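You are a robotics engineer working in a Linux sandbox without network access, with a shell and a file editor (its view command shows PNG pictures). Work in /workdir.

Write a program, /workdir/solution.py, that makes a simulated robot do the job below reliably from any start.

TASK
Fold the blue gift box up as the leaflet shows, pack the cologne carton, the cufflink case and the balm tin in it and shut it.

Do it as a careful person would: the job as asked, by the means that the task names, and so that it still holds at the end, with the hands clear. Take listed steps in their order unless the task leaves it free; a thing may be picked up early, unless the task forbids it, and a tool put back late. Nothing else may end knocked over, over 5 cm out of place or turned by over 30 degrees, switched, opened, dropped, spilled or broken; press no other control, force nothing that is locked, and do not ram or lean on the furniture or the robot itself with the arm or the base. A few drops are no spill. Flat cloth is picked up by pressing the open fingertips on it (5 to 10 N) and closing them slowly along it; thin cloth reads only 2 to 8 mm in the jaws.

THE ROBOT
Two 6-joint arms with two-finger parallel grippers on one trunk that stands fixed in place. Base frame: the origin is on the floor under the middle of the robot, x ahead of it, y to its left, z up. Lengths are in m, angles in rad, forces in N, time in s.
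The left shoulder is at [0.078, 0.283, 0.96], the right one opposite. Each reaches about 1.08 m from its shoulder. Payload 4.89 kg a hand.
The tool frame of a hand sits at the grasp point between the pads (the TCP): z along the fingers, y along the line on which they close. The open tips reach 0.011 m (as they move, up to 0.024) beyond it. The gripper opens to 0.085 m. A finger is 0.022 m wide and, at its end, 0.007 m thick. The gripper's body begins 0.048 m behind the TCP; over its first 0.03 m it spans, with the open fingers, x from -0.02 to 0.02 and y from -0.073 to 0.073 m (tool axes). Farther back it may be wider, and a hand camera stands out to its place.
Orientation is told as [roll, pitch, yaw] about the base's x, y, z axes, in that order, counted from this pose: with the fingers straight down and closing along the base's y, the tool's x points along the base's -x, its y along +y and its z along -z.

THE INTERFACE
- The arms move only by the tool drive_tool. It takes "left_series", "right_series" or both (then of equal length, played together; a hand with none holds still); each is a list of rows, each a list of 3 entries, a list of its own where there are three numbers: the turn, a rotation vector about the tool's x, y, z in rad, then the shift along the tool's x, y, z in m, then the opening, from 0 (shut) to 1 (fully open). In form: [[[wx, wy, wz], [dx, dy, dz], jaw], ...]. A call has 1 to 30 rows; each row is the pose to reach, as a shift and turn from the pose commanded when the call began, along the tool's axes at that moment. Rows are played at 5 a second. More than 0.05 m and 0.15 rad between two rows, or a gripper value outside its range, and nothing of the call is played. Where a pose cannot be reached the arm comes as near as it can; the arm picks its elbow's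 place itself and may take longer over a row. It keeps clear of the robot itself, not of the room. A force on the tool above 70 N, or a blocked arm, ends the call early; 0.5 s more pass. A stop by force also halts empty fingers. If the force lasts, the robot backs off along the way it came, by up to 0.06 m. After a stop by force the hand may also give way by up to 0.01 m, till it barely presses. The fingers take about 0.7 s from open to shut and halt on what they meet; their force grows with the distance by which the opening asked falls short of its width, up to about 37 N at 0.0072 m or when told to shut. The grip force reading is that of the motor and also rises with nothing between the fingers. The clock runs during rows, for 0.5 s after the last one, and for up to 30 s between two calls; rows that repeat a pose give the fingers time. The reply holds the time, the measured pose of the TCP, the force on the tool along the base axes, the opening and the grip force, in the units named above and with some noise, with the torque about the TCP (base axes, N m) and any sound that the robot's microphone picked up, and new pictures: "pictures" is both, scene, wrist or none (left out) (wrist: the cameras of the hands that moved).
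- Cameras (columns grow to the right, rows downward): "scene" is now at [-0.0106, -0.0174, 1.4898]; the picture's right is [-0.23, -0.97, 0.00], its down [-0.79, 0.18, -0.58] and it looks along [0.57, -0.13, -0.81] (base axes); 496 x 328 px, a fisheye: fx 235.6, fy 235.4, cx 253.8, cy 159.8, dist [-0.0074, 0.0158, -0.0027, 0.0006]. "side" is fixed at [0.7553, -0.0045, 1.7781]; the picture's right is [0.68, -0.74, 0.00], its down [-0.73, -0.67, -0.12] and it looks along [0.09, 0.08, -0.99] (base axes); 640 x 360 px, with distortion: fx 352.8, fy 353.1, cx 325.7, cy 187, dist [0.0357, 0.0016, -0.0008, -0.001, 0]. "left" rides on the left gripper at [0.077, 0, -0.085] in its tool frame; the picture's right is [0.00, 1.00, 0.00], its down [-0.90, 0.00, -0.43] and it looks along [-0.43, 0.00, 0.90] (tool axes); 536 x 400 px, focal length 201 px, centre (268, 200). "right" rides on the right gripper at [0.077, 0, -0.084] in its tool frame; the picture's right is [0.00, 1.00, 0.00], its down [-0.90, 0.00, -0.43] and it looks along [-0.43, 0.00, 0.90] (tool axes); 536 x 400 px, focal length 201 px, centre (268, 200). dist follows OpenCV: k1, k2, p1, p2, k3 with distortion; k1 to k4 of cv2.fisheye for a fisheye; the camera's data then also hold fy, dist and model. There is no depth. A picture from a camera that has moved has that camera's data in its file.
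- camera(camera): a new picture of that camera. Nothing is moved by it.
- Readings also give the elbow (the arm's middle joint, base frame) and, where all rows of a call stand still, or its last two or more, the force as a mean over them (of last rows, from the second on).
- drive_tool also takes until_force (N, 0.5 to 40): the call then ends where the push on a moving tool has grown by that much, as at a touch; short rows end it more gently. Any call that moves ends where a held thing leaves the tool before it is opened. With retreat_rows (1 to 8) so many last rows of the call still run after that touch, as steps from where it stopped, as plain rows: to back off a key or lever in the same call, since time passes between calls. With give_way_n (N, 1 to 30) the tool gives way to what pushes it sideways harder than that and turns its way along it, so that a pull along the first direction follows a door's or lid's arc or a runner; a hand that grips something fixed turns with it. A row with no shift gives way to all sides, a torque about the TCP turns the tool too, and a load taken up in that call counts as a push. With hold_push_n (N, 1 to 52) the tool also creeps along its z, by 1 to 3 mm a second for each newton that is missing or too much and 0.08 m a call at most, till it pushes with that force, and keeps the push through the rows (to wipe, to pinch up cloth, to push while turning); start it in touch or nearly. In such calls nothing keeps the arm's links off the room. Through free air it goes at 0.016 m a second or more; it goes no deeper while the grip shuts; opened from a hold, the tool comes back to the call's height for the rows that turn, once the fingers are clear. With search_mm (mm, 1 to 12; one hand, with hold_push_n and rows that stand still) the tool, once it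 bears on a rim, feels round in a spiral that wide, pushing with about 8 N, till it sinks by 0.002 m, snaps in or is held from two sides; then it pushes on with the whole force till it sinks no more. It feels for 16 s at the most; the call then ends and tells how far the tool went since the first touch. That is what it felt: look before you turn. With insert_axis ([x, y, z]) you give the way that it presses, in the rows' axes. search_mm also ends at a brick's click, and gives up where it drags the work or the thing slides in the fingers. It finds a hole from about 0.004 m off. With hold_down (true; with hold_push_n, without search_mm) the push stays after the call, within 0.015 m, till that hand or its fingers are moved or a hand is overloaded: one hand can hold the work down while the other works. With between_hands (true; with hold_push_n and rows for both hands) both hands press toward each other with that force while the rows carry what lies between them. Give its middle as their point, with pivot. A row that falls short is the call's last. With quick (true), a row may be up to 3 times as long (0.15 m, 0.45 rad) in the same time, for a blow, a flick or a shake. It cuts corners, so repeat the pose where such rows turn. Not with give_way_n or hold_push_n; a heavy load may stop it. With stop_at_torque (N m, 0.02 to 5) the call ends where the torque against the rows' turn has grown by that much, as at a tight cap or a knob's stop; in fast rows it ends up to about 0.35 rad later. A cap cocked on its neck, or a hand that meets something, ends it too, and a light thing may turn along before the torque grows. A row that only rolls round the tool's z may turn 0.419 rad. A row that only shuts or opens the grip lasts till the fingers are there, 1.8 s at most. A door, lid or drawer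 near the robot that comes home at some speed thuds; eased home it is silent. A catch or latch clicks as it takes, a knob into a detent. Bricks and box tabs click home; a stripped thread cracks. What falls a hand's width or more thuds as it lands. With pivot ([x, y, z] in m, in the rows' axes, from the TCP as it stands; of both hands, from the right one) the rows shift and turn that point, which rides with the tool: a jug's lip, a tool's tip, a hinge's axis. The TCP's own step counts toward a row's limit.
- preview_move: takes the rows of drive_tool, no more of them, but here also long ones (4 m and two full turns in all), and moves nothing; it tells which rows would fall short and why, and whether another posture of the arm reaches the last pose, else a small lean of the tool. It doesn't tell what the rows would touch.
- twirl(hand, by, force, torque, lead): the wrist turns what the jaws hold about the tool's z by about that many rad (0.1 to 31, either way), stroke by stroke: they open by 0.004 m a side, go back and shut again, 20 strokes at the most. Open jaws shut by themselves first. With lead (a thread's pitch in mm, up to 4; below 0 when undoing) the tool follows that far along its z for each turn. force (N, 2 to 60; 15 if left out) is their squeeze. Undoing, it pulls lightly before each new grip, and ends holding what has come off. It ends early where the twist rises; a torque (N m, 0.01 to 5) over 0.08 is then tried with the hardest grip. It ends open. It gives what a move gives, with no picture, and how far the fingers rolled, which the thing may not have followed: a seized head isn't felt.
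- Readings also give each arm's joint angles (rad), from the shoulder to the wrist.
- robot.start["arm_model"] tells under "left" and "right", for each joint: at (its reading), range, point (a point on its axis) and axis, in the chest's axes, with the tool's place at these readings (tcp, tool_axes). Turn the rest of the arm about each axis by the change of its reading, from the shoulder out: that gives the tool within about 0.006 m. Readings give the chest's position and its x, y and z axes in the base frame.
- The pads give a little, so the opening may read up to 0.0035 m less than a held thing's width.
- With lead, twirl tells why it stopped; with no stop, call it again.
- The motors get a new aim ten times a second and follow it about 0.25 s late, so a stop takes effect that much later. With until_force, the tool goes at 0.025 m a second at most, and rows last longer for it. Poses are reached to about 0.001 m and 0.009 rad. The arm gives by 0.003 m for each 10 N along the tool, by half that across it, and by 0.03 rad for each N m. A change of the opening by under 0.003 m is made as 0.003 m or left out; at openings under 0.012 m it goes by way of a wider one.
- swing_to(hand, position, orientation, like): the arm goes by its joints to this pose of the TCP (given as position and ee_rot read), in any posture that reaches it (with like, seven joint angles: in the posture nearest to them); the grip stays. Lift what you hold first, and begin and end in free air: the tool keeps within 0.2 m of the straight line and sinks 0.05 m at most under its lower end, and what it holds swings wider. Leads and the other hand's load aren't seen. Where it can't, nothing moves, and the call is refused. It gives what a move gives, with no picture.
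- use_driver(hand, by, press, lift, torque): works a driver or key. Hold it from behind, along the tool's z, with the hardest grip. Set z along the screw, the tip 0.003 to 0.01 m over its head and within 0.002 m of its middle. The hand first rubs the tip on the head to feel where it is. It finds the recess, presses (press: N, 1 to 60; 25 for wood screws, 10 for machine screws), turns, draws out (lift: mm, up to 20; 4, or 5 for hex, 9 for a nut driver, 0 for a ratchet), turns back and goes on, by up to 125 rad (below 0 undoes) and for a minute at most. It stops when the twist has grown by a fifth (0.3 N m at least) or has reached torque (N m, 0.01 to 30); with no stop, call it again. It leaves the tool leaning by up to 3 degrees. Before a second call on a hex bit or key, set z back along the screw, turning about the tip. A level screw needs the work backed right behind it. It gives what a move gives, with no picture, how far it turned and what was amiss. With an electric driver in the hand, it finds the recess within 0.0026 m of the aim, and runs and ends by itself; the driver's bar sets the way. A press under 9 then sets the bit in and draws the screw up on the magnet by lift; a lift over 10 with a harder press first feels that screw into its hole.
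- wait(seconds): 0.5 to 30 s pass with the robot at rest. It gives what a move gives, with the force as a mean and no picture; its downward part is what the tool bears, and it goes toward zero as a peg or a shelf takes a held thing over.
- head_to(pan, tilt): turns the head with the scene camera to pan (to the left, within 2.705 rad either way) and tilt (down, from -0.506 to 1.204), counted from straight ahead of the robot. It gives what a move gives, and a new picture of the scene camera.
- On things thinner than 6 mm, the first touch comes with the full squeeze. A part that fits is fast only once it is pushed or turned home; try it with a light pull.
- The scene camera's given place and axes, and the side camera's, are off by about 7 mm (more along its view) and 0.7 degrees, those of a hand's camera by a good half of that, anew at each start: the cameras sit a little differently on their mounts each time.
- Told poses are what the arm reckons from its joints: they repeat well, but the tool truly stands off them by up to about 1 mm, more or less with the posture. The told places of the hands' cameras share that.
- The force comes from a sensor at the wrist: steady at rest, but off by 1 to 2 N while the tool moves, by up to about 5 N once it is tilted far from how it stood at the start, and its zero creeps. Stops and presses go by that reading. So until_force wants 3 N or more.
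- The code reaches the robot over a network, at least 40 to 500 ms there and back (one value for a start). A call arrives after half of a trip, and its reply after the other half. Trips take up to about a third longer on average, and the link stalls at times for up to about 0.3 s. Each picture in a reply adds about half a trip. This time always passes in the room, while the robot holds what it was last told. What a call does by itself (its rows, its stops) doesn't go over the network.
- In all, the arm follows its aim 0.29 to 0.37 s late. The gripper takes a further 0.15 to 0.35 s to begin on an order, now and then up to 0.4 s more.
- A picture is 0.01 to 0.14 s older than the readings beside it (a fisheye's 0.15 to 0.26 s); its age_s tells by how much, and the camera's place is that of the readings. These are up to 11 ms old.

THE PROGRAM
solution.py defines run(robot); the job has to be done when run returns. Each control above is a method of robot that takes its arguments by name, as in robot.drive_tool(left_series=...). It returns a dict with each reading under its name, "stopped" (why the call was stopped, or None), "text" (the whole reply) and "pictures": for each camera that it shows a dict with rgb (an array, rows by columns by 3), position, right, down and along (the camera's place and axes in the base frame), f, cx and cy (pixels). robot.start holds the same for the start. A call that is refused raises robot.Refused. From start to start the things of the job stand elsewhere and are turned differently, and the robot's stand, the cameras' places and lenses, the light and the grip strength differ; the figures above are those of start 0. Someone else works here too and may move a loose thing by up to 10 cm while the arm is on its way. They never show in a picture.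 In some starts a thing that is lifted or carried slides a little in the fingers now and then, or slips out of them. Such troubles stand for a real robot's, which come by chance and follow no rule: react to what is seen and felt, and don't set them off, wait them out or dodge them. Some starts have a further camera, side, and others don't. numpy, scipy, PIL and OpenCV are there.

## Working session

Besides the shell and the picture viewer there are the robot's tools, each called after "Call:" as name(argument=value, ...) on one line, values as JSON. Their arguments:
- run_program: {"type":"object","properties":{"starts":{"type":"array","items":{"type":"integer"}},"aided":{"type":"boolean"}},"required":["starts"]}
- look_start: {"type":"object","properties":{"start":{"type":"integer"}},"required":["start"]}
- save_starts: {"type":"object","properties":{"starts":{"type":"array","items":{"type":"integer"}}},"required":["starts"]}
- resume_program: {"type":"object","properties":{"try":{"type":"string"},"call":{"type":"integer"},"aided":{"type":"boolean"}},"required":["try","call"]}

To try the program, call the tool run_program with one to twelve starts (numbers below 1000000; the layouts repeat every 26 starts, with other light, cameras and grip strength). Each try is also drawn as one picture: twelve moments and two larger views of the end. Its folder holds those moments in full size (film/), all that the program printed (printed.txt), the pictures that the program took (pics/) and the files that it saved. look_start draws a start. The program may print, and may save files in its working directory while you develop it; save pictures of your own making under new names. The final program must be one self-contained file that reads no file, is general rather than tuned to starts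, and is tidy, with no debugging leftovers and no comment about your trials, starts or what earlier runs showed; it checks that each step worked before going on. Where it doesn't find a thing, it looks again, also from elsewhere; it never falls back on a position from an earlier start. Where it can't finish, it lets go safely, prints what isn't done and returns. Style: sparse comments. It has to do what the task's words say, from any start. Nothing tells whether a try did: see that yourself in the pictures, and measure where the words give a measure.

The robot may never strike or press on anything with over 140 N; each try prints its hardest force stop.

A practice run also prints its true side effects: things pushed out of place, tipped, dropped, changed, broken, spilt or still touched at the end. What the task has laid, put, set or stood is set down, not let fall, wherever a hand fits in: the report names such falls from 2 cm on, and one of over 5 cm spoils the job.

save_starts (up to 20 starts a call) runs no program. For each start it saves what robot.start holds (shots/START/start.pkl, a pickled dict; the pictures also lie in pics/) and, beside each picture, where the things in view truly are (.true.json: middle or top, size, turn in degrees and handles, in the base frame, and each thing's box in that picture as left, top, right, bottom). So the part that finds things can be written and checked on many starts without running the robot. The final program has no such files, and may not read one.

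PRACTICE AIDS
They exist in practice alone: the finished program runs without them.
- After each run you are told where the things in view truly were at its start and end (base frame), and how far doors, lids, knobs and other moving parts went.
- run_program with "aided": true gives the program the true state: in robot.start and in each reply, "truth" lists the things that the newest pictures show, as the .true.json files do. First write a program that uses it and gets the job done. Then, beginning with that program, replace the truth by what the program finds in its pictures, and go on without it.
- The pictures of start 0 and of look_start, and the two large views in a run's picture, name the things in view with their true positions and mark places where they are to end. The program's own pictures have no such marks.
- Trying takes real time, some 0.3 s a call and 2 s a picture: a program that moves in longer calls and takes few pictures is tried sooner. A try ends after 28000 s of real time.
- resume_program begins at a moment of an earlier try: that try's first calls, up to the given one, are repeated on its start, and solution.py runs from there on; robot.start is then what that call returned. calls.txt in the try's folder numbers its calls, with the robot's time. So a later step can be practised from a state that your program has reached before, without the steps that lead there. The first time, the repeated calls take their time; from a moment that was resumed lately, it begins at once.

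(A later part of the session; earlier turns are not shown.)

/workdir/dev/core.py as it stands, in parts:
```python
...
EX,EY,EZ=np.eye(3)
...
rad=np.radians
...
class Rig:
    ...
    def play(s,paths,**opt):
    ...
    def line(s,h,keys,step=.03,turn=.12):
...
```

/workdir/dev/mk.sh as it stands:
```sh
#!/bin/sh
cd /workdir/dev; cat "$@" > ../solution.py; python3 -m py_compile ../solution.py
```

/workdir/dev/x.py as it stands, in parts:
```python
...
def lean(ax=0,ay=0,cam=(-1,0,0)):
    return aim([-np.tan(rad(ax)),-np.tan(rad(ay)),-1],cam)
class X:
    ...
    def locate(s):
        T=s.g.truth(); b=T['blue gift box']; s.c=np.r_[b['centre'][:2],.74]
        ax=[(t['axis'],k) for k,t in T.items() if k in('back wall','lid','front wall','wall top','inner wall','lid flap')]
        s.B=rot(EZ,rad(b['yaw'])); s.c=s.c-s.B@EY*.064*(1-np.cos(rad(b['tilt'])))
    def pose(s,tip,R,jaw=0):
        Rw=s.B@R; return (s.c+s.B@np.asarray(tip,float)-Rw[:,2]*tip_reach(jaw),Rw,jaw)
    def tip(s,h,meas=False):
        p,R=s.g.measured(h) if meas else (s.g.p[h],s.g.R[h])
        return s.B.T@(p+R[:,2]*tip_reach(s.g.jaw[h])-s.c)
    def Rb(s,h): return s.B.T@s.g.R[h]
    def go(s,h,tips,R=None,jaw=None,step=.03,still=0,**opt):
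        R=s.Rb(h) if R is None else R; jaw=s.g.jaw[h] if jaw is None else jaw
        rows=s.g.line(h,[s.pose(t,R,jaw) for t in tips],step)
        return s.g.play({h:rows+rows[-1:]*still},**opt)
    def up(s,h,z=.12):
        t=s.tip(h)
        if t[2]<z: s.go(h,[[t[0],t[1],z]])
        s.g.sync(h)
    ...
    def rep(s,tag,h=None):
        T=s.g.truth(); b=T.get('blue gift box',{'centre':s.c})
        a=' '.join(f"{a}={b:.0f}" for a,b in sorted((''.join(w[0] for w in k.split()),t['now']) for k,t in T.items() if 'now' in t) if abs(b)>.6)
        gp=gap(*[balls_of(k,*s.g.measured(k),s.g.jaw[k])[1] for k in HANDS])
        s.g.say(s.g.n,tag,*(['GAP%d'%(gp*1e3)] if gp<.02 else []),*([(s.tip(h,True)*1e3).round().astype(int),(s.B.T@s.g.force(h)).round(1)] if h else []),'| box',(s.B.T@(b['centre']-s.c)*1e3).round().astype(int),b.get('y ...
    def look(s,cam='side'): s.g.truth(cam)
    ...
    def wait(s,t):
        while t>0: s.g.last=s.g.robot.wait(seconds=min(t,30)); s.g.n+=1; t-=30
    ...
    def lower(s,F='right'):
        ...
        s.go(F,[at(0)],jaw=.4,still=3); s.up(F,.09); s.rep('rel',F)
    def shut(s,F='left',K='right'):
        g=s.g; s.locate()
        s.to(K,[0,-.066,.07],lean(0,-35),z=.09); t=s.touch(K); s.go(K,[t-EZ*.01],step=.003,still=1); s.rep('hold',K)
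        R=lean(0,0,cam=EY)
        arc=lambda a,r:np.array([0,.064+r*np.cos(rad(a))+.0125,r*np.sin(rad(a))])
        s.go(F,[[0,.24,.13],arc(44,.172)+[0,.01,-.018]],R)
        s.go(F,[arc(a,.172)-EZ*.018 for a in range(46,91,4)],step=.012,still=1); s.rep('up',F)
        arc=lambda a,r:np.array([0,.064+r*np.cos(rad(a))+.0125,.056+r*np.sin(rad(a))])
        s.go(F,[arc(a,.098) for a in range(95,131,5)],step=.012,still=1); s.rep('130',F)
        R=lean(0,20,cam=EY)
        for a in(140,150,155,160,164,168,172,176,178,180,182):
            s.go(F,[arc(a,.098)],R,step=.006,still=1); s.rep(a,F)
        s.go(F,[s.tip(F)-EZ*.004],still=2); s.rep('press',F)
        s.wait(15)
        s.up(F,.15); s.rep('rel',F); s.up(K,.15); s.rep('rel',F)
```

```bash
cd /workdir; dev/lg 200 'fw|iw|wt|lfe|rfe|ls|rs'; ls runs/024*/pics; tail -3 runs/024*/calls.txt
```

```text
runs/024_start15
3 top [  0 208  19] [-0.5  2.5  0.5] | box [ 0 20 48] -10.0 46 bw=46 lbe=96 lf=152 llw=96 rbe=96 rlw=96
4 top [  0 203  15] [-0.6  2.7  1.7] | box [ 0 20 48] -10.0 46 bw=46 lbe=96 lf=160 llw=96 rbe=96 rlw=96
5 top GAP19 [  1 201  12] [0.  3.3 2.3] | box [ 0 20 48] -10.0 46 bw=46 lbe=96 lf=166 llw=96 rbe=96 rlw=96
6 top GAP18 [  1 200  10] [-0.7  3.   3.8] | box [ 0 20 48] -10.0 46 bw=46 lbe=96 lf=172 llw=96 rbe=96 rlw=96
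7 top GAP18 [  1 200  10] [-2.8  1.6 11.4] | box [ 0 20 48] -10.0 46 bw=46 lbe=96 lf=172 llw=96 rbe=96 rlw=96
10 rel [  0 286 120] [0. 1. 0.] | box [ 0 20 48] -10.0 46 bw=46 lbe=96 lf=104 llw=96 rbe=96 rlw=96
SHORT 12 right [-0.3  0.8 -7.7] [-0.3  0.2 -0.1] [-1.6  0.3  0.3]
14 cage [  0  11 109] [ 0.3 -0.1  0.7] | box [ 0 20 48] -10.0 46 bw=46 lbe=96 lf=104 rbe=96 rlw=96
15 lower [  1 -24  88] [-0.1 -0.   0.6] | box [ 0 13 41] -10.0 38 bw=43 lbe=96 lf=104 rbe=96 rlw=96
16 lower [  1 -51  57] [-0.2  0.2  1. ] | box [ 0 -2  1] -10.0 0 bw=45 lbe=96 lf=104 rbe=96 rlw=96
17 lower [  1 -61  36] [ 0.  -0.2  1. ] | box [ 0 -2  1] -10.0 0 bw=45 lbe=96 lf=104 rbe=96 rlw=96
18 pinch 9.7 [  0 -61  35] [-0.1 -0.2  0.3] | box [-1  0  2] -10.0 0 bw=44 lbe=96 lf=104 rbe=96 rlw=96
20 rel [  0 -61  90] [-0.3 -0.2  0.1] | box [-1  0  2] -10.0 0 bw=44 lbe=96 lf=104 rbe=96 rlw=96
25 hold [  0 -65  44] [-2.  -0.6  1.1] | box [0 6 2] -10.0 0 bw=43 lbe=96 lf=104 rbe=96 rlw=96
27 up [  1  77 154] [-0.8  1.1  0.4] | box [0 6 3] -10.0 2 bw=87 l=5 lbe=96 lf=104 llw=96 rlw=96
28 130 [  1  14 132] [0.2 2.9 1.5] | box [0 6 4] -10.0 3 bw=91 l=40 lf=104 llw=96 rbe=96 rlw=96
29 140 [  1   1 120] [-1.1  2.   1.7] | box [0 8 6] -10.0 4 bw=91 l=48 lf=104 llw=96 rbe=96 rlw=96
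30 150 [  1  -8 106] [-0.4  2.6  1.8] | box [0 7 6] -10.0 4 bw=91 l=58 lbe=96 lf=104 llw=96 rbe=96 rlw=96
31 155 [  1 -12  98] [-0.4  2.1  1.3] | box [0 7 6] -10.0 4 bw=91 l=63 lbe=96 lf=104 llw=96 rbe=96 rlw=96
32 160 [  1 -15  90] [-0.9  1.6  1.9] | box [0 5 3] -10.0 2 bw=91 l=68 lbe=96 lf=104 llw=96 rbe=96 rlw=96
33 164 [  1 -18  84] [-0.2  2.5  1.5] | box [-1  4  1] -10.0 0 bw=91 l=71 lf=104 llw=96 rbe=96 rlw=96
34 168 [  1 -19  77] [0.2 0.5 2. ] | box [-1  4  1] -10.0 0 bw=91 l=76 lf=104 llw=96 rbe=96 rlw=96
35 172 [  1 -20  70] [-0.4  1.8  1.2] | box [-1  4  1] -10.0 0 bw=91 l=82 lf=103 llw=96 rbe=96 rlw=96
36 176 [  1 -21  64] [0.2 2.5 2.2] | box [-1  4  1] -10.0 0 bw=91 l=86 lf=103 llw=96 rbe=96 rlw=96
37 178 [  1 -22  60] [0.3 0.9 2.2] | box [-1  4  1] -10.0 0 bw=91 l=89 lf=103 llw=96 rbe=96 rlw=96
38 180 [  1 -22  57] [-0.1  0.2  2.9] | box [-1  4  1] -10.0 0 bw=91 l=91 lf=103 llw=96 rbe=96 rlw=96
39 182 [  1 -21  54] [-0.6  0.9  4.1] | box [-1  4  1] -10.0 0 bw=91 l=93 lf=103 llw=96 rbe=96 rlw=96
40 press [  1 -21  54] [-2.6  1.3 11.3] | box [-1  4  1] -10.0 0 bw=91 l=93 lf=103 llw=96 rbe=96 rlw=96
42 rel [  1 -21 150] [-0.   1.8  0.3] | box [-1  4  2] -10.0 0 l=56 lbe=91 lf=104 llw=96 rbe=91 rlw=96
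43 rel [  1 -21 150] [0.2 1.4 0.4] | box [-1  4  1] -10.0 0 l=56 lbe=91 lf=104 llw=96 rbe=91 rlw=96
44 end | box [-1  4  1] -10.0 0 l=56 lbe=91 lf=104 llw=96 rbe=91 rlw=96
337_scene.json
337_scene.png
383_scene.json
383_scene.png
324 843.2 s drive_tool
325 845.2 s drive_tool
326 845.6 s camera
```

```bash
cd /workdir
python3 - <<'E'
s=open('/workdir/dev/x.py').read()
s=s[:s.index("    def shut(")]
s+='''    def shut(s,F='left',K='right'):
        g=s.g; s.locate()
        s.go(K,[[0,-.085,.09]],lean(0,-40),0); s.go(K,[[0,-.08,.046],[0,-.0715,.046]]); s.rep('stop',K)
        R=lean(0,0,cam=EY)
        arc=lambda a,r:np.array([0,.064+r*np.cos(rad(a))+.0125,r*np.sin(rad(a))])
        s.go(F,[[0,.24,.13],arc(44,.172)+[0,.01,-.018]],R)
        s.go(F,[arc(a,.172)-EZ*.018 for a in range(46,91,4)],step=.012,still=1); s.rep('up',F)
        arc=lambda a,r:np.array([0,.064+r*np.cos(rad(a))+.0125,.056+r*np.sin(rad(a))])
        s.go(F,[arc(a,.098) for a in range(95,131,5)],step=.012,still=1); s.rep('130',F)
        R=lean(0,20,cam=EY)
        s.go(F,[arc(a,.098) for a in(140,150,156)],R,step=.006,still=1); s.rep(156,F)
        s.go(K,[[0,-.078,.05],[0,-.078,.07]],step=.01,still=1); s.rep('free',K)
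        for y in(-.066,-.06,-.056): s.go(K,[[0,y,.07]],step=.004,still=1); s.rep('tuck',K)
        for a,z in((159,.067),(162,.064),(165,.063)):
            g.play({F:g.line(F,[s.pose(arc(a,.098),R)],.003)*1,K:g.line(K,[s.pose([0,-.057,z],s.Rb(K))],.003)}); s.rep(a,K)
        s.go(K,[[0,-.078,.066],[0,-.078,.046],[0,-.0715,.046]],step=.01,still=1); s.rep('back',K)
        for a in(168,172,176,178,180,182):
            s.go(F,[arc(a,.098)],R,step=.006,still=1); s.rep(a,F)
        s.go(F,[s.tip(F)-EZ*.004],still=2); s.rep('press',F)
        s.wait(15)
        for i in range(4): s.go(F,[s.tip(F)+EZ*.006],still=1); s.rep('rel',F)
        s.up(F,.15); s.rep('rel',F); s.go(K,[[0,-.09,.05]]); s.up(K,.15); s.rep('rel',F)
'''
open('/workdir/dev/x.py','w').write(s)
E
cat > dev/r.py <<'E'
def run(robot):
    x=X(robot); g=x.g
    x.go('left',[[0,.28,.13]]); x.lower(); x.shut()
    x.look('scene'); x.rep('end')
E
dev/mk.sh core.py kin.py x.py r.py
```

```text
(no output)
```

Call:
resume_program(try="023_start15", call=282, aided=true)

```text
start 15: the program ran to its end; ended at 822 s after 40 calls; force stops 0; side effects: none; picture: runs/025_start15/film.png
truly, at the start (base frame, m): blue gift box middle [0.592, -0.046, 0.741], turned -10.0 degrees; cologne carton middle [0.808, -0.024, 0.751], turned 67.0 degrees; blue gift box inside top [0.592, -0.044, 0.743], turned -10.0 degrees; cufflink case middle [0.386, 0.066, 0.751], turned 143.0 degrees; balm tin middle [0.929, -0.083, 0.75], turned 164.0 degrees; blue gift box inner wall middle [0.566, -0.193, 0.741], turned to -0.0 degrees (shut 90.0, open 0.0); blue gift box wall top middle [0.571, -0.164, 0.741], turned to -0.0 degrees (shut 90.0, open 0.0); blue gift box right front ear middle [0.693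, -0.154, 0.741], turned to -0.0 degrees (shut 90.0, open 0.0); blue gift box front wall middle [0.576, -0.135, 0.741], turned to -0.0 degrees (shut 90.0, open 0.0); blue gift box left lid wing middle [0.518, 0.149, 0.741], turned to 0.0 degrees (shut 90.0, open 0.0); blue gift box lid middle [0.622, 0.128, 0.741], turned to -0.0 degrees (shut 90.0, open 0.0); blue gift box left back ear middle [0.491, 0.063, 0.741], turned to 0.0 degrees (shut 90.0, open 0.0); blue gift box lid flap middle [0.636, 0.208, 0.741], turned to -0.0 degrees (shut 90.0, open 0.0); blue gift box back wall middle [0.607, 0.044, 0.741], turned to -0.0 degrees (shut 90.0, open 0.0); blue gift box right side middle [0.708, -0.066, 0.741], turned to -0.0 degrees (shut 90.0, open 0.0); blue gift box left front ear middle [0.46, -0.114, 0.741], turned to -0.0 degrees (shut 90.0, open 0.0)
truly, at the end (base frame, m): blue gift box middle [0.601, -0.045, 0.742], turned -10.0 degrees; cologne carton middle [0.808, -0.024, 0.751], turned 67.0 degrees; blue gift box inside top [0.601, -0.043, 0.743], turned -10.0 degrees; cufflink case middle [0.386, 0.066, 0.751], turned 143.0 degrees; balm tin middle [0.929, -0.083, 0.75], turned 164.0 degrees; blue gift box lid flap middle [0.608, -0.002, 0.89], turned to 90.8 degrees (shut 90.0, open 0.0); blue gift box lid middle [0.614, 0.035, 0.839], turned to 55.2 degrees (shut 90.0, open 0.0); blue gift box wall top middle [0.59, -0.105, 0.795], turned to 87.6 degrees (shut 90.0, open 0.0); blue gift box right lid wing middle [0.695, 0.002, 0.837], turned to 95.9 degrees (shut 90.0, open 0.0); blue gift box left lid wing middle [0.527, 0.03, 0.837], turned to 96.2 degrees (shut 90.0, open 0.0); blue gift box front wall middle [0.59, -0.108, 0.768], turned to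 89.5 degrees (shut 90.0, open 0.0); blue gift box right side middle [0.691, -0.06, 0.768], turned to 90.0 degrees (shut 90.0, open 0.0); blue gift box left side middle [0.51, -0.029, 0.768], turned to 90.0 degrees (shut 90.0, open 0.0); blue gift box right back ear middle [0.672, 0.004, 0.768], turned to 90.8 degrees (shut 90.0, open 0.0); blue gift box left back ear middle [0.549, 0.025, 0.768], turned to 90.9 degrees (shut 90.0, open 0.0); blue gift box back wall middle [0.614, 0.035, 0.762], turned to 50.9 degrees (shut 90.0, open 0.0)
truly, parts that move: blue gift box inner wall turns from 90 (shut) to 0 (open) degrees: -0 at the start, -0 to -0 on the way, -0 at the end; blue gift box wall top turns from 90 (shut) to 0 (open) degrees: -0 at the start, -0 to 88.3 on the way, 87.6 at the end; blue gift box right front ear turns from 90 (shut) to 0 (open) degrees: -0 at the start, -0 to -0 on the way, -0 at the end; blue gift box front wall turns from 90 (shut) to 0 (open) degrees: -0 at the start, -0 to 89.5 on the way, 89.5 at the end; blue gift box left lid wing turns from 90 (shut) to 0 (open) degrees: 0 at the start, 0 to 96.3 on the way, 96.2 at the end; blue gift box lid turns from 90 (shut) to 0 (open) degrees: -0 at the start, -0 to 93.1 on the way, 55.2 at the end; blue gift box left back ear turns from 90 (shut) to 0 (open) degrees: 0 at the start, 0 to 96.3 on the way, 90.9 at the end; blue gift box lid flap turns from 90 (shut) to 0 (open) degrees: -0 at the start, -0 to 104.4 on the way, 90.8 at the end
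```

```bash
cd /workdir; dev/lg 200 'fw|iw|wt|lfe|rfe|ls|rs'; ls runs/025*/pics; tail -3 runs/025*/calls.txt
```

```text
runs/025_start15
SHORT 2 right [-0.2  0.9 -7.7] [-0.4  0.2 -0.1] [-1.4  0.4  0.2]
4 cage [  0  11 109] [-0.2  0.3  0.6] | box [ 0 20 48] -10.0 46 bw=46 lbe=96 lf=90 llw=96 rbe=96 rlw=96
5 lower [  0 -24  88] [-0.6 -0.1  0.8] | box [ 0 13 41] -10.0 38 bw=43 lbe=96 lf=90 llw=96 rbe=96 rlw=96
6 lower [  1 -51  57] [0.3 0.2 0.8] | box [ 0 -2  2] -10.0 0 bw=44 lbe=96 lf=90 llw=96 rbe=96 rlw=96
7 lower [  0 -61  36] [-0.2  0.2  1.2] | box [ 0 -2  2] -10.0 0 bw=44 lbe=96 lf=90 llw=96 rbe=96 rlw=96
8 pinch 9.7 [  0 -61  35] [-0.1 -0.1  0.3] | box [-1  0  2] -10.0 0 bw=44 lbe=96 lf=90 llw=96 rbe=96 rlw=96
10 rel [  1 -61  90] [-0.2 -0.1  0.1] | box [-1  0  2] -10.0 0 bw=44 lbe=96 lf=90 llw=96 rbe=96 rlw=96
12 stop [  0 -71  46] [-2.  -1.   1.2] | box [0 0 2] -10.0 0 bw=44 lbe=96 lf=90 llw=96 rbe=96 rlw=96
14 up [  1  77 154] [ 0.1  2.4 -0.3] | box [ 0 -2  2] -10.0 0 bw=86 l=5 lbe=96 lf=90 llw=96 rbe=96 rlw=96
15 130 [  1  14 132] [0.3 1.2 1.2] | box [ 0 -2  1] -10.0 0 bw=91 l=37 lbe=96 lf=90 llw=96 rbe=96 rlw=96
16 156 [  1 -13  96] [1.  0.9 2.2] | box [ 0 -2  1] -10.0 0 bw=91 l=62 lbe=96 lf=90 llw=96 rbe=96 rlw=96
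17 free [  0 -78  70] [-2.  -0.6  0.5] | box [ 0 -2  1] -10.0 0 bw=91 l=62 lbe=96 lf=90 llw=96 rbe=96 rlw=96
18 tuck [  0 -66  70] [-2.2 -1.5  0.7] | box [ 0 -2  1] -10.0 0 bw=91 l=62 lbe=96 lf=91 llw=96 rbe=96 rlw=96
19 tuck [  0 -61  70] [-2.1 -1.5  0.8] | box [ 0 -2  1] -10.0 0 bw=91 l=62 lbe=96 lf=98 llw=96 rbe=96 rlw=96
20 tuck [  0 -56  70] [-1.6 -2.1  0.3] | box [ 0 -2  1] -10.0 0 bw=91 l=62 lbe=96 lf=104 llw=96 rbe=96 rlw=96
21 159 [  1 -57  67] [-2.3 -1.7  1.4] | box [ 0 -2  2] -10.0 0 bw=91 l=65 lbe=96 lf=104 llw=96 rbe=96 rlw=96
22 162 [  1 -57  64] [-2.4 -1.1  1. ] | box [ 0 -1  1] -10.0 0 bw=91 l=68 lbe=96 lf=104 llw=96 rbe=96 rlw=96
23 165 [  1 -57  63] [-2.2 -1.3  0.9] | box [ 0 -1  1] -10.0 0 bw=91 l=71 lbe=96 lf=104 llw=96 rbe=96 rlw=96
24 back [  0 -71  46] [-2.  -1.1  0.9] | box [ 0 -1  1] -10.0 0 bw=91 l=72 lbe=96 lf=100 llw=96 rbe=96 rlw=96
25 168 [  1 -19  77] [-0.1  1.1  2.3] | box [ 0 -1  1] -10.0 0 bw=91 l=76 lbe=96 lf=100 llw=96 rbe=96 rlw=96
26 172 [  1 -20  70] [-0.9  1.6  1.5] | box [ 0 -1  1] -10.0 0 bw=90 l=81 lbe=96 lf=97 llw=96 rbe=96 rlw=96
27 176 [  1 -21  63] [-0.1  0.8  1.9] | box [ 0 -1  1] -10.0 0 bw=90 l=87 lbe=96 lf=93 llw=96 rbe=96 rlw=96
28 178 [  1 -21  60] [-0.9  1.   2. ] | box [ 0 -1  1] -10.0 0 bw=90 l=89 lbe=96 lf=91 llw=96 rbe=96 rlw=96
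29 180 [  1 -21  57] [-0.8  0.2  4. ] | box [ 0 -1  1] -10.0 0 bw=91 l=91 lbe=96 lf=90 llw=96 rbe=96 rlw=96
30 182 [  1 -21  55] [-1.5  0.6  6.6] | box [ 0 -1  1] -10.0 0 bw=91 l=93 lbe=96 lf=90 llw=96 rbe=96 rlw=96
31 press [  1 -21  55] [-3.5  1.3 13.7] | box [ 0 -1  1] -10.0 0 bw=91 l=93 lbe=96 lf=90 llw=96 rbe=96 rlw=96
33 rel [  1 -21  55] [-0.9  0.6  3.7] | box [ 0 -1  1] -10.0 0 bw=90 l=93 lbe=96 lf=89 llw=96 rbe=96 rlw=96
34 rel [  1 -21  61] [-0.2  1.1  0.5] | box [ 0 -1  1] -10.0 0 bw=88 l=91 lbe=96 lf=89 llw=96 rbe=96 rlw=96
35 rel [  1 -21  67] [-0.7  1.   0.1] | box [ 0 -1  2] -10.0 0 bw=88 l=87 lbe=92 lf=92 llw=96 rbe=92 rlw=96
36 rel [  1 -21  73] [-0.5  0.9  1.2] | box [ 0 -1  2] -10.0 0 bw=87 l=83 lbe=91 lf=94 llw=96 rbe=91 rlw=96
37 rel [  0 -21 150] [0.6 1.3 0.1] | box [ 0 -2  1] -10.0 0 bw=51 l=55 lbe=91 lf=91 llw=96 rbe=91 rlw=96
39 rel [  0 -21 150] [ 0.7  1.2 -0.1] | box [ 0 -2  2] -10.0 0 bw=51 l=55 lbe=91 lf=91 llw=96 rbe=91 rlw=96
40 end | box [ 0 -2  2] -10.0 0 bw=51 l=55 lbe=91 lf=91 llw=96 rbe=91 rlw=96
338_scene.json
338_scene.png
380_scene.json
380_scene.png
320 819.1 s drive_tool
321 821.1 s drive_tool
322 821.5 s camera
```

```bash
cd /workdir
python3 - <<'E'
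s=open('/workdir/dev/x.py').read()
s=s[:s.index("    def shut(")]
s+='''    def shut(s,F='left',K='right'):
        g=s.g; s.locate()
        def corner(y,z,a):
            return np.array([0,y-.011*np.cos(rad(a)),z-.011*np.sin(rad(a))])
        s.go(K,[[0,-.1,.09]],lean(0,-35,cam=-EY),0); s.go(K,[corner(-.075,.05,35),corner(-.0655,.05,35)]); s.rep('stop',K)
        R=lean(0,0,cam=EY)
        arc=lambda a,r:np.array([0,.064+r*np.cos(rad(a))+.0125,r*np.sin(rad(a))])
        s.go(F,[[0,.24,.13],arc(44,.172)+[0,.01,-.018]],R)
        s.go(F,[arc(a,.172)-EZ*.018 for a in range(46,91,4)],step=.012,still=1); s.rep('up',F)
        def on(l,r,b):
            d=np.array([0,-np.sin(rad(l)),np.cos(rad(l))]); n=np.array([0,d[2],-d[1]]); R=lean(0,b,cam=EY)
            return s.pose(np.array([0,.0635,.0547])+r*d+n*.0003+R[:,0]*.011*np.clip(8*R[:,0]@n,-1,1),R)
        def lid(*keys):
            rows=g.line(F,[on(*k) for k in keys],.008); g.play({F:rows+rows[-1:]}); s.rep('lid%d'%keys[-1][0],F)
        lid((5,.098,0),(15,.098,0),(25,.098,0),(35,.095,5))
        lid((43,.085,10),(50,.075,15),(55,.065,20),(59,.058,25))
        s.go(K,[corner(-.1,.05,35)]); s.go(K,[corner(-.1,.078,10)],lean(0,-10,cam=-EY),still=1); s.rep('free',K)
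        for y,z in((-.08,.078),(-.074,.072),(-.066,.067),(-.058,.063),(-.05,.061)):
            s.go(K,[corner(y,z,10)],step=.004,still=1); s.rep('tuck',K)
        for l in(63,67,71,75): lid((l,.058,20))
        s.go(K,[corner(-.08,.063,10),corner(-.1,.1,10)],step=.01,still=1); s.rep('back',K)
        lid((80,.07,15),(85,.085,10)); lid((88,.095,5),(91,.1,0)); lid((93,.1,0))
        s.wait(15)
        for i in range(4): s.go(F,[s.tip(F)+EZ*.005],still=1); s.rep('rel',F)
        s.up(F,.15); s.rep('rel',F); s.up(K,.15); s.wait(30); s.rep('rel',F)
'''
open('/workdir/dev/x.py','w').write(s)
E
cat > dev/r.py <<'E'
def run(robot):
    x=X(robot); g=x.g; F='left'
    arc=lambda a,r:np.array([0,.2349+r*np.cos(rad(a))+.011,.0025+r*np.sin(rad(a))])
    x.go(F,[arc(a,.032) for a in(80,90,100,108)],lean(0,15,cam=EY),step=.01,still=1); x.rep('flap',F)
    x.go(F,[arc(80,.034),arc(50,.04),arc(40,.07)]); x.up(F)
    x.go('left',[[0,.28,.13]]); x.lower(); x.shut()
    x.look('scene'); x.rep('end')
E
dev/mk.sh core.py kin.py x.py r.py
```

```text
(no output)
```

Call:
resume_program(try="023_start15", call=276, aided=true)

```text
start 15: the program ran to its end; ended at 838 s after 43 calls; force stops 1, the hardest at 82 N; side effects: none; picture: runs/026_start15/film.png
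truly, at the start (base frame, m): blue gift box middle [0.592, -0.046, 0.741], turned -10.0 degrees; cologne carton middle [0.808, -0.024, 0.751], turned 67.0 degrees; blue gift box inside top [0.592, -0.044, 0.743], turned -10.0 degrees; cufflink case middle [0.386, 0.066, 0.751], turned 143.0 degrees; balm tin middle [0.929, -0.083, 0.75], turned 164.0 degrees; blue gift box inner wall middle [0.566, -0.193, 0.741], turned to -0.0 degrees (shut 90.0, open 0.0); blue gift box wall top middle [0.571, -0.164, 0.741], turned to -0.0 degrees (shut 90.0, open 0.0); blue gift box right front ear middle [0.693, -0.154, 0.741], turned to -0.0 degrees (shut 90.0, open 0.0); blue gift box front wall middle [0.576, -0.135, 0.741], turned to -0.0 degrees (shut 90.0, open 0.0); blue gift box left lid wing middle [0.518, 0.149, 0.741], turned to 0.0 degrees (shut 90.0, open 0.0); blue gift box lid middle [0.622, 0.128, 0.741], turned to -0.0 degrees (shut 90.0, open 0.0); blue gift box left back ear middle [0.491, 0.063, 0.741], turned to 0.0 degrees (shut 90.0, open 0.0); blue gift box lid flap middle [0.636, 0.208, 0.741], turned to -0.0 degrees (shut 90.0, open 0.0); blue gift box back wall middle [0.607, 0.044, 0.741], turned to -0.0 degrees (shut 90.0, open 0.0); blue gift box right side middle [0.708, -0.066, 0.741], turned to -0.0 degrees (shut 90.0, open 0.0); blue gift box left front ear middle [0.46, -0.114, 0.741], turned to -0.0 degrees (shut 90.0, open 0.0)
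truly, at the end (base frame, m): blue gift box middle [0.593, -0.09, 0.742], turned -10.0 degrees; cologne carton middle [0.808, -0.024, 0.751], turned 67.0 degrees; blue gift box inside top [0.593, -0.088, 0.743], turned -10.0 degrees; cufflink case middle [0.386, 0.066, 0.751], turned 143.0 degrees; balm tin middle [0.929, -0.083, 0.75], turned 164.0 degrees; blue gift box lid middle [0.594, -0.084, 0.793], turned to 93.5 degrees (shut 90.0, open 0.0); blue gift box wall top middle [0.583, -0.15, 0.795], turned to 87.6 degrees (shut 90.0, open 0.0); blue gift box back wall middle [0.604, -0.026, 0.768], turned to 88.2 degrees (shut 90.0, open 0.0); blue gift box lid flap middle [0.584, -0.142, 0.769], turned to 86.4 degrees (shut 90.0, open 0.0); blue gift box inner wall middle [0.583, -0.146, 0.769], turned to 91.6 degrees (shut 90.0, open 0.0); blue gift box left back ear middle [0.542, -0.022, 0.768], turned to 94.0 degrees (shut 90.0, open 0.0); blue gift box left lid wing middle [0.51, -0.071, 0.773], turned to 96.2 degrees (shut 90.0, open 0.0); blue gift box right back ear middle [0.665, -0.043, 0.768], turned to 94.0 degrees (shut 90.0, open 0.0); blue gift box front wall middle [0.582, -0.153, 0.768], turned to 89.5 degrees (shut 90.0, open 0.0); blue gift box right lid wing middle [0.678, -0.101, 0.773], turned to 95.9 degrees (shut 90.0, open 0.0); blue gift box left side middle [0.503, -0.074, 0.768], turned to 89.9 degrees (shut 90.0, open 0.0)
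truly, parts that move: blue gift box inner wall turns from 90 (shut) to 0 (open) degrees: -0 at the start, -0 to 92.3 on the way, 91.6 at the end; blue gift box wall top turns from 90 (shut) to 0 (open) degrees: -0 at the start, -0 to 88.2 on the way, 87.6 at the end; blue gift box right front ear turns from 90 (shut) to 0 (open) degrees: -0 at the start, -0 to -0 on the way, -0 at the end; blue gift box front wall turns from 90 (shut) to 0 (open) degrees: -0 at the start, -0 to 89.5 on the way, 89.5 at the end; blue gift box left lid wing turns from 90 (shut) to 0 (open) degrees: 0 at the start, 0 to 160.5 on the way, 96.2 at the end; blue gift box lid turns from 90 (shut) to 0 (open) degrees: -0 at the start, -0 to 93.5 on the way, 93.5 at the end; blue gift box left back ear turns from 90 (shut) to 0 (open) degrees: 0 at the start, 0 to 96 on the way, 94 at the end; blue gift box lid flap turns from 90 (shut) to 0 (open) degrees: -0 at the start, -0 to 121.4 on the way, 86.4 at the end
```

```bash
cd /workdir; dev/lg 200 'fw|iw|wt|lfe|rfe|ls|rs'; ls runs/026*/pics; tail -3 runs/026*/calls.txt
```

```text
runs/026_start15
1 flap [  1 236  33] [-1.   4.6 -0.1] | box [ 0 20 48] -10.0 46 bw=46 lbe=96 lf=107 llw=96 rbe=96 rlw=96
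SHORT 5 right [ 0.4  0.7 -7.3] [-0.4  0.1 -0.1] [-1.4 -0.1  0. ]
7 cage [ -1  11 108] [0.  0.  0.7] | box [ 0 20 48] -10.0 46 bw=46 lbe=96 lf=54 rbe=96 rlw=96
8 lower [  0 -25  87] [-0.1  0.1  0.5] | box [ 0 13 41] -10.0 38 bw=43 lbe=96 lf=54 rbe=96 rlw=96
9 lower [  0 -51  56] [0.  0.  0.6] | box [ 0 -2  2] -10.0 0 bw=43 lbe=96 lf=54 rbe=96 rlw=96
10 lower [ -1 -61  35] [-0.   0.1  0.6] | box [ 0 -2  1] -10.0 0 bw=44 lbe=96 lf=54 rbe=96 rlw=96
11 pinch 9.7 [ -1 -61  35] [ 0.1 -0.3  0.3] | box [-1  0  2] -10.0 0 bw=44 lbe=96 lf=54 rbe=96 rlw=96
13 rel [  0 -61  89] [-0.4 -0.3 -0.2] | box [-1  0  1] -10.0 0 bw=44 lbe=96 lf=54 rbe=96 rlw=96
15 stop [ -1 -74  43] [-2.1 -1.   0.4] | box [1 1 1] -10.0 0 bw=44 lbe=96 lf=54 rbe=96 rlw=96
17 up [  0  76 154] [0.4 1.1 0.1] | box [1 1 2] -10.0 1 bw=87 l=5 lf=54 llw=96 rbe=96 rlw=96
18 lid35 [  0  20 132] [-0.8  1.3  2.3] | box [1 1 1] -10.0 0 bw=91 l=35 lf=54 llw=96 rbe=96 rlw=96
19 lid59 [ 0 22 82] [-1.   0.4  2.4] | box [1 1 1] -10.0 0 bw=91 l=59 lbe=96 lf=54 llw=96 rbe=96 rlw=96
21 free [   0 -111   75] [-0.6 -0.4  0.1] | box [1 1 1] -10.0 0 bw=91 l=59 lbe=96 lf=54 llw=96 rbe=96 rlw=96
22 tuck [ -1 -91  75] [-0.8 -0.5  0.7] | box [1 1 1] -10.0 0 bw=91 l=59 lbe=96 lf=54 llw=96 rbe=96 rlw=96
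23 tuck [ -1 -84  70] [-0.8 -2.   1. ] | box [1 1 1] -10.0 0 bw=91 l=58 lbe=96 lf=55 llw=96 rbe=96 rlw=96
24 tuck [ -1 -77  63] [ 0.8 -4.1  0.8] | box [1 1 1] -10.0 0 bw=91 l=57 lbe=96 lf=71 llw=96 rbe=96 rlw=96
25 tuck [ -1 -70  59] [-0.2 -5.1  0.8] | box [1 0 1] -10.0 0 bw=91 l=55 lbe=96 lf=84 llw=96 rbe=96 rlw=96
26 tuck [ -1 -62  57] [-1.2 -3.7  0.9] | box [1 0 1] -10.0 0 bw=91 l=56 lbe=96 lf=100 llw=96 rbe=96 rlw=96
27 lid63 [ 1 23 81] [-1.6  2.8  6.4] | box [1 0 1] -10.0 0 bw=90 l=61 lbe=96 lf=103 llw=96 rbe=96 rlw=96
28 lid67 [ 1 15 78] [0.3 4.2 4.3] | box [ 1 -4  1] -10.0 0 bw=91 l=64 lbe=96 lf=112 llw=96 rbe=96 rlw=96
29 lid71 [ 1  8 75] [-0.3  4.6  3.2] | box [ 0 -8  2] -10.0 0 bw=91 l=68 lbe=96 lf=119 llw=96 rbe=96 rlw=96
30 lid75 [ 1  3 76] [-0.9  7.7  6.6] | box [  1 -10   1] -10.0 0 bw=91 l=68 lbe=96 lf=121 llw=96 rbe=96 rlw=96
31 back [  -1 -111   97] [-0.8  0.2 -0.1] | box [  1 -11   1] -10.0 0 bw=91 l=70 lbe=96 lf=100 llw=96 rbe=96 rlw=96
32 lid85 GAP19 [  0 -29  64] [-0.4  2.3  1.4] | box [  1 -37   1] -10.0 0 bw=91 l=81 lbe=96 lf=97 llw=96 rbe=96 rlw=96
33 lid91 GAP-11 [  1 -38  56] [0.6 2.4 4.2] | box [  1 -46   1] -10.0 0 bw=91 l=90 lbe=96 lf=91 llw=96 rbe=96 rlw=96
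34 lid93 GAP-12 [  1 -41  53] [-1.   5.4  7.2] | box [  1 -48   1] -10.0 0 bw=91 l=92 lbe=96 lf=88 llw=96 rbe=96 rlw=96
36 rel GAP-12 [  0 -41  55] [-0.2  2.2 -1. ] | box [  0 -48   2] -10.0 0 bw=88 l=94 lbe=94 lf=86 llw=96 rbe=94 rlw=96
37 rel GAP-12 [  0 -41  60] [-0.2  1.4 -0.1] | box [  0 -48   2] -10.0 0 bw=88 l=94 lbe=94 lf=86 llw=96 rbe=94 rlw=96
38 rel GAP-12 [  0 -41  64] [-0.5  1.   0.2] | box [  0 -48   2] -10.0 0 bw=88 l=94 lbe=94 lf=86 llw=96 rbe=94 rlw=96
39 rel GAP-12 [  0 -41  68] [-0.6  1.7 -5.5] | box [  0 -48   2] -10.0 0 bw=88 l=94 lbe=94 lf=86 llw=96 rbe=94 rlw=96
  !! 40 ['stops so far: 1, the hardest at 82 N', 'stopped in row 3 (right hand): the force on the tool passed its limit at 82 N (the reading']
40 rel GAP-12 [ -2 -31 104] [ 0.4  2.4 -2.6] | box [  0 -48   2] -10.0 0 bw=88 l=94 lbe=94 lf=86 llw=96 rbe=94 rlw=96
SHORT 41 right [ 2.4 -1.6 11. ] [ 3.2 -1.7  0.4] [-1.6 -3.1 -2.9]
  !! 41 ['stops so far: 1, the hardest at 82 N']
42 rel GAP-3 [ -3 -31 103] [0.2 3.5 2.9] | box [  0 -48   2] -10.0 0 bw=88 l=94 lbe=94 lf=86 llw=96 rbe=94 rlw=96
43 end GAP-3 | box [  0 -48   2] -10.0 0 bw=88 l=94 lbe=94 lf=86 llw=96 rbe=94 rlw=96
376_scene.json
376_scene.png
317 806.3 s drive_tool
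318 837.2 s wait
319 837.7 s camera
```

```bash
cd /workdir
cp dev/x.py dev/x_aided_all.py
cat > dev/sheet.py <<'E'
import pickle,json,glob,numpy as np,cv2
def proj(c,P):
    q=(P-np.array(c['position']))@np.array([c['right'],c['down'],c['along']]).T
    x,y=q[...,0]/q[...,2],q[...,1]/q[...,2]; r=np.hypot(x,y)+1e-9; d=c.get('dist')
    if c.get('model')=='fisheye':
        t=np.arctan(r); s=t*(1+d[0]*t**2+d[1]*t**4+d[2]*t**6+d[3]*t**8)/r
    elif d is not None: s=1+d[0]*r**2+d[1]*r**4
    else: s=1
    return np.stack([c['f']*x*s+c['cx'],c.get('fy',c['f'])*y*s+c['cy']],-1)
X,Y=np.meshgrid(np.arange(1.2,.2,-.004),np.arange(.8,-.7,-.004),indexing='ij'); P=np.stack([X,Y,X*0+.74],-1)
ims=[]
for n in range(26):
    st=pickle.load(open(f'shots/{n}/start.pkl','rb')); c=st['pictures']['scene']
    if n==0: print({k:v for k,v in c.items() if k!='rgb'})
    uv=proj(c,P).astype('f'); im=cv2.remap(c['rgb'],uv[...,0],uv[...,1],1)[...,::-1].copy()
    px=lambda x,y:(int((.8-y)/.004),int((1.2-x)/.004))
    for y in(.42,-.42): cv2.circle(im,px(.06,y),230,(0,255,255),1)
    T={}
    for f in glob.glob(f'shots/{n}/pics/*.true.json'):
        d=json.load(open(f)); d=d['things'] if isinstance(d,dict) else d
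        T.update({t['name']:t for t in d})
    l=T.get('gift box leaflet')
    if l:
        b=cv2.boxPoints(((l['centre'][0],l['centre'][1]),l['size'][:2],l['yaw'])); cv2.polylines(im,[np.array([px(*p) for p in b])],True,(255,0,255))
    b=T['blue gift box']; print(n,b['centre'][:2],b['yaw'],l and (l['centre'][:2],l['yaw']),[T[k]['centre'][:2] for k in('cologne carton','cufflink case','balm tin')])
    cv2.putText(im,str(n),(5,20),0,.7,(0,255,255),2); ims.append(im)
ims+=[ims[0]*0]*4
cv2.imwrite('v/lay.png',np.vstack([np.hstack(ims[i:i+5]) for i in range(0,30,5)]))
E
python3 dev/sheet.py
```

```text
{'position': array([-0.0106, -0.0174,  1.4898]), 'right': array([-0.225 , -0.9744,  0.    ]), 'down': array([-0.7923,  0.1829, -0.5821]), 'along': array([ 0.5671, -0.1309, -0.8131]), 'f': 235.6, 'cx': 253.8, 'cy': 159.8, 'fy': 235.4, 'dist': array([-0.0074,  0.0158, -0.0027,  0.0006]), 'model': 'fisheye', 'age_s': 0.226}
0 [0.809, 0.103] -8.0 ([0.794, 0.528], 8.0) [[0.99, 0.021], [0.535, -0.058], [1.02, 0.122]]
1 [0.675, 0.152] -31.0 None [[0.927, 0.121], [0.482, -0.022], [0.948, -0.002]]
2 [0.792, -0.008] -4.0 ([0.766, 0.524], 8.0) [[1.035, -0.075], [0.601, 0.131], [1.078, 0.152]]
3 [0.581, 0.059] -16.0 ([0.887, 0.317], -33.0) [[0.805, -0.049], [0.358, 0.043], [0.7, -0.177]]
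4 [0.765, 0.006] -149.0 None [[1.005, 0.074], [0.59, -0.146], [1.042, -0.036]]
5 [0.58, 0.067] -6.0 ([0.497, 0.549], -1.0) [[0.882, 0.109], [0.39, 0.048], [0.824, -0.122]]
6 [0.788, 0.021] 30.0 ([0.781, 0.473], 0.0) [[1.011, -0.073], [0.59, -0.119], [1.043, 0.104]]
7 [0.59, 0.036] -38.0 None [[0.806, -0.108], [0.373, 0.124], [0.669, -0.184]]
8 [0.66, 0.174] 30.0 None [[0.937, 0.145], [0.441, 0.189], [0.895, 0.227]]
9 [0.684, 0.063] -28.0 ([0.685, 0.521], 9.0) [[1.022, 0.028], [0.475, -0.042], [0.917, 0.039]]
10 [0.53, 0.086] -109.0 ([0.623, 0.487], 13.0) [[0.93, -0.103], [0.37, -0.108], [0.535, -0.125]]
11 [0.689, 0.101] -66.0 ([0.932, 0.401], -41.0) [[0.847, -0.195], [0.417, 0.145], [0.71, -0.156]]
12 [0.681, 0.02] -14.0 None [[0.962, 0.041], [0.48, -0.092], [0.924, -0.073]]
13 [0.659, 0.121] -56.0 None [[0.749, -0.119], [0.434, 0.107], [0.86, -0.074]]
14 [0.758, 0.014] 4.0 ([0.823, 0.547], 4.0) [[1.007, 0.149], [0.536, 0.042], [0.976, 0.027]]
15 [0.592, -0.046] -10.0 None [[0.808, -0.024], [0.386, 0.066], [0.929, -0.083]]
16 [0.747, 0.166] 175.0 ([0.718, 0.527], -19.0) [[0.937, 0.05], [0.502, 0.085], [0.983, -0.044]]
17 [0.701, -0.09] 7.0 ([0.786, 0.45], -19.0) [[0.93, 0.124], [0.493, -0.139], [0.967, -0.061]]
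18 [0.66, 0.146] 30.0 None [[0.901, 0.069], [0.481, 0.052], [1.0, 0.15]]
19 [0.717, 0.14] -116.0 ([0.794, 0.439], -15.0) [[1.039, 0.084], [0.72, -0.087], [1.019, -0.076]]
20 [0.836, 0.167] -11.0 ([0.786, 0.647], -9.0) [[1.042, 0.127], [0.621, 0.141], [1.062, 0.213]]
21 [0.553, -0.074] -58.0 ([0.754, 0.314], -1.0) [[0.931, -0.154], [0.836, -0.176], [0.989, -0.04]]
22 [0.661, -0.351] -26.0 None [[0.718, -0.58], [0.428, -0.293], [0.734, -0.739]]
23 [0.592, -0.012] 10.0 ([0.736, 0.454], -18.0) [[0.896, -0.101], [0.37, -0.139], [0.777, 0.135]]
24 [0.667, 0.077] 6.0 ([0.649, 0.555], -10.0) [[0.89, 0.095], [0.44, -0.067], [0.891, -0.063]]
25 [0.745, 0.088] 96.0 ([0.664, 0.432], 2.0) [[1.03, -0.098], [0.509, -0.129], [0.896, -0.097]]
```

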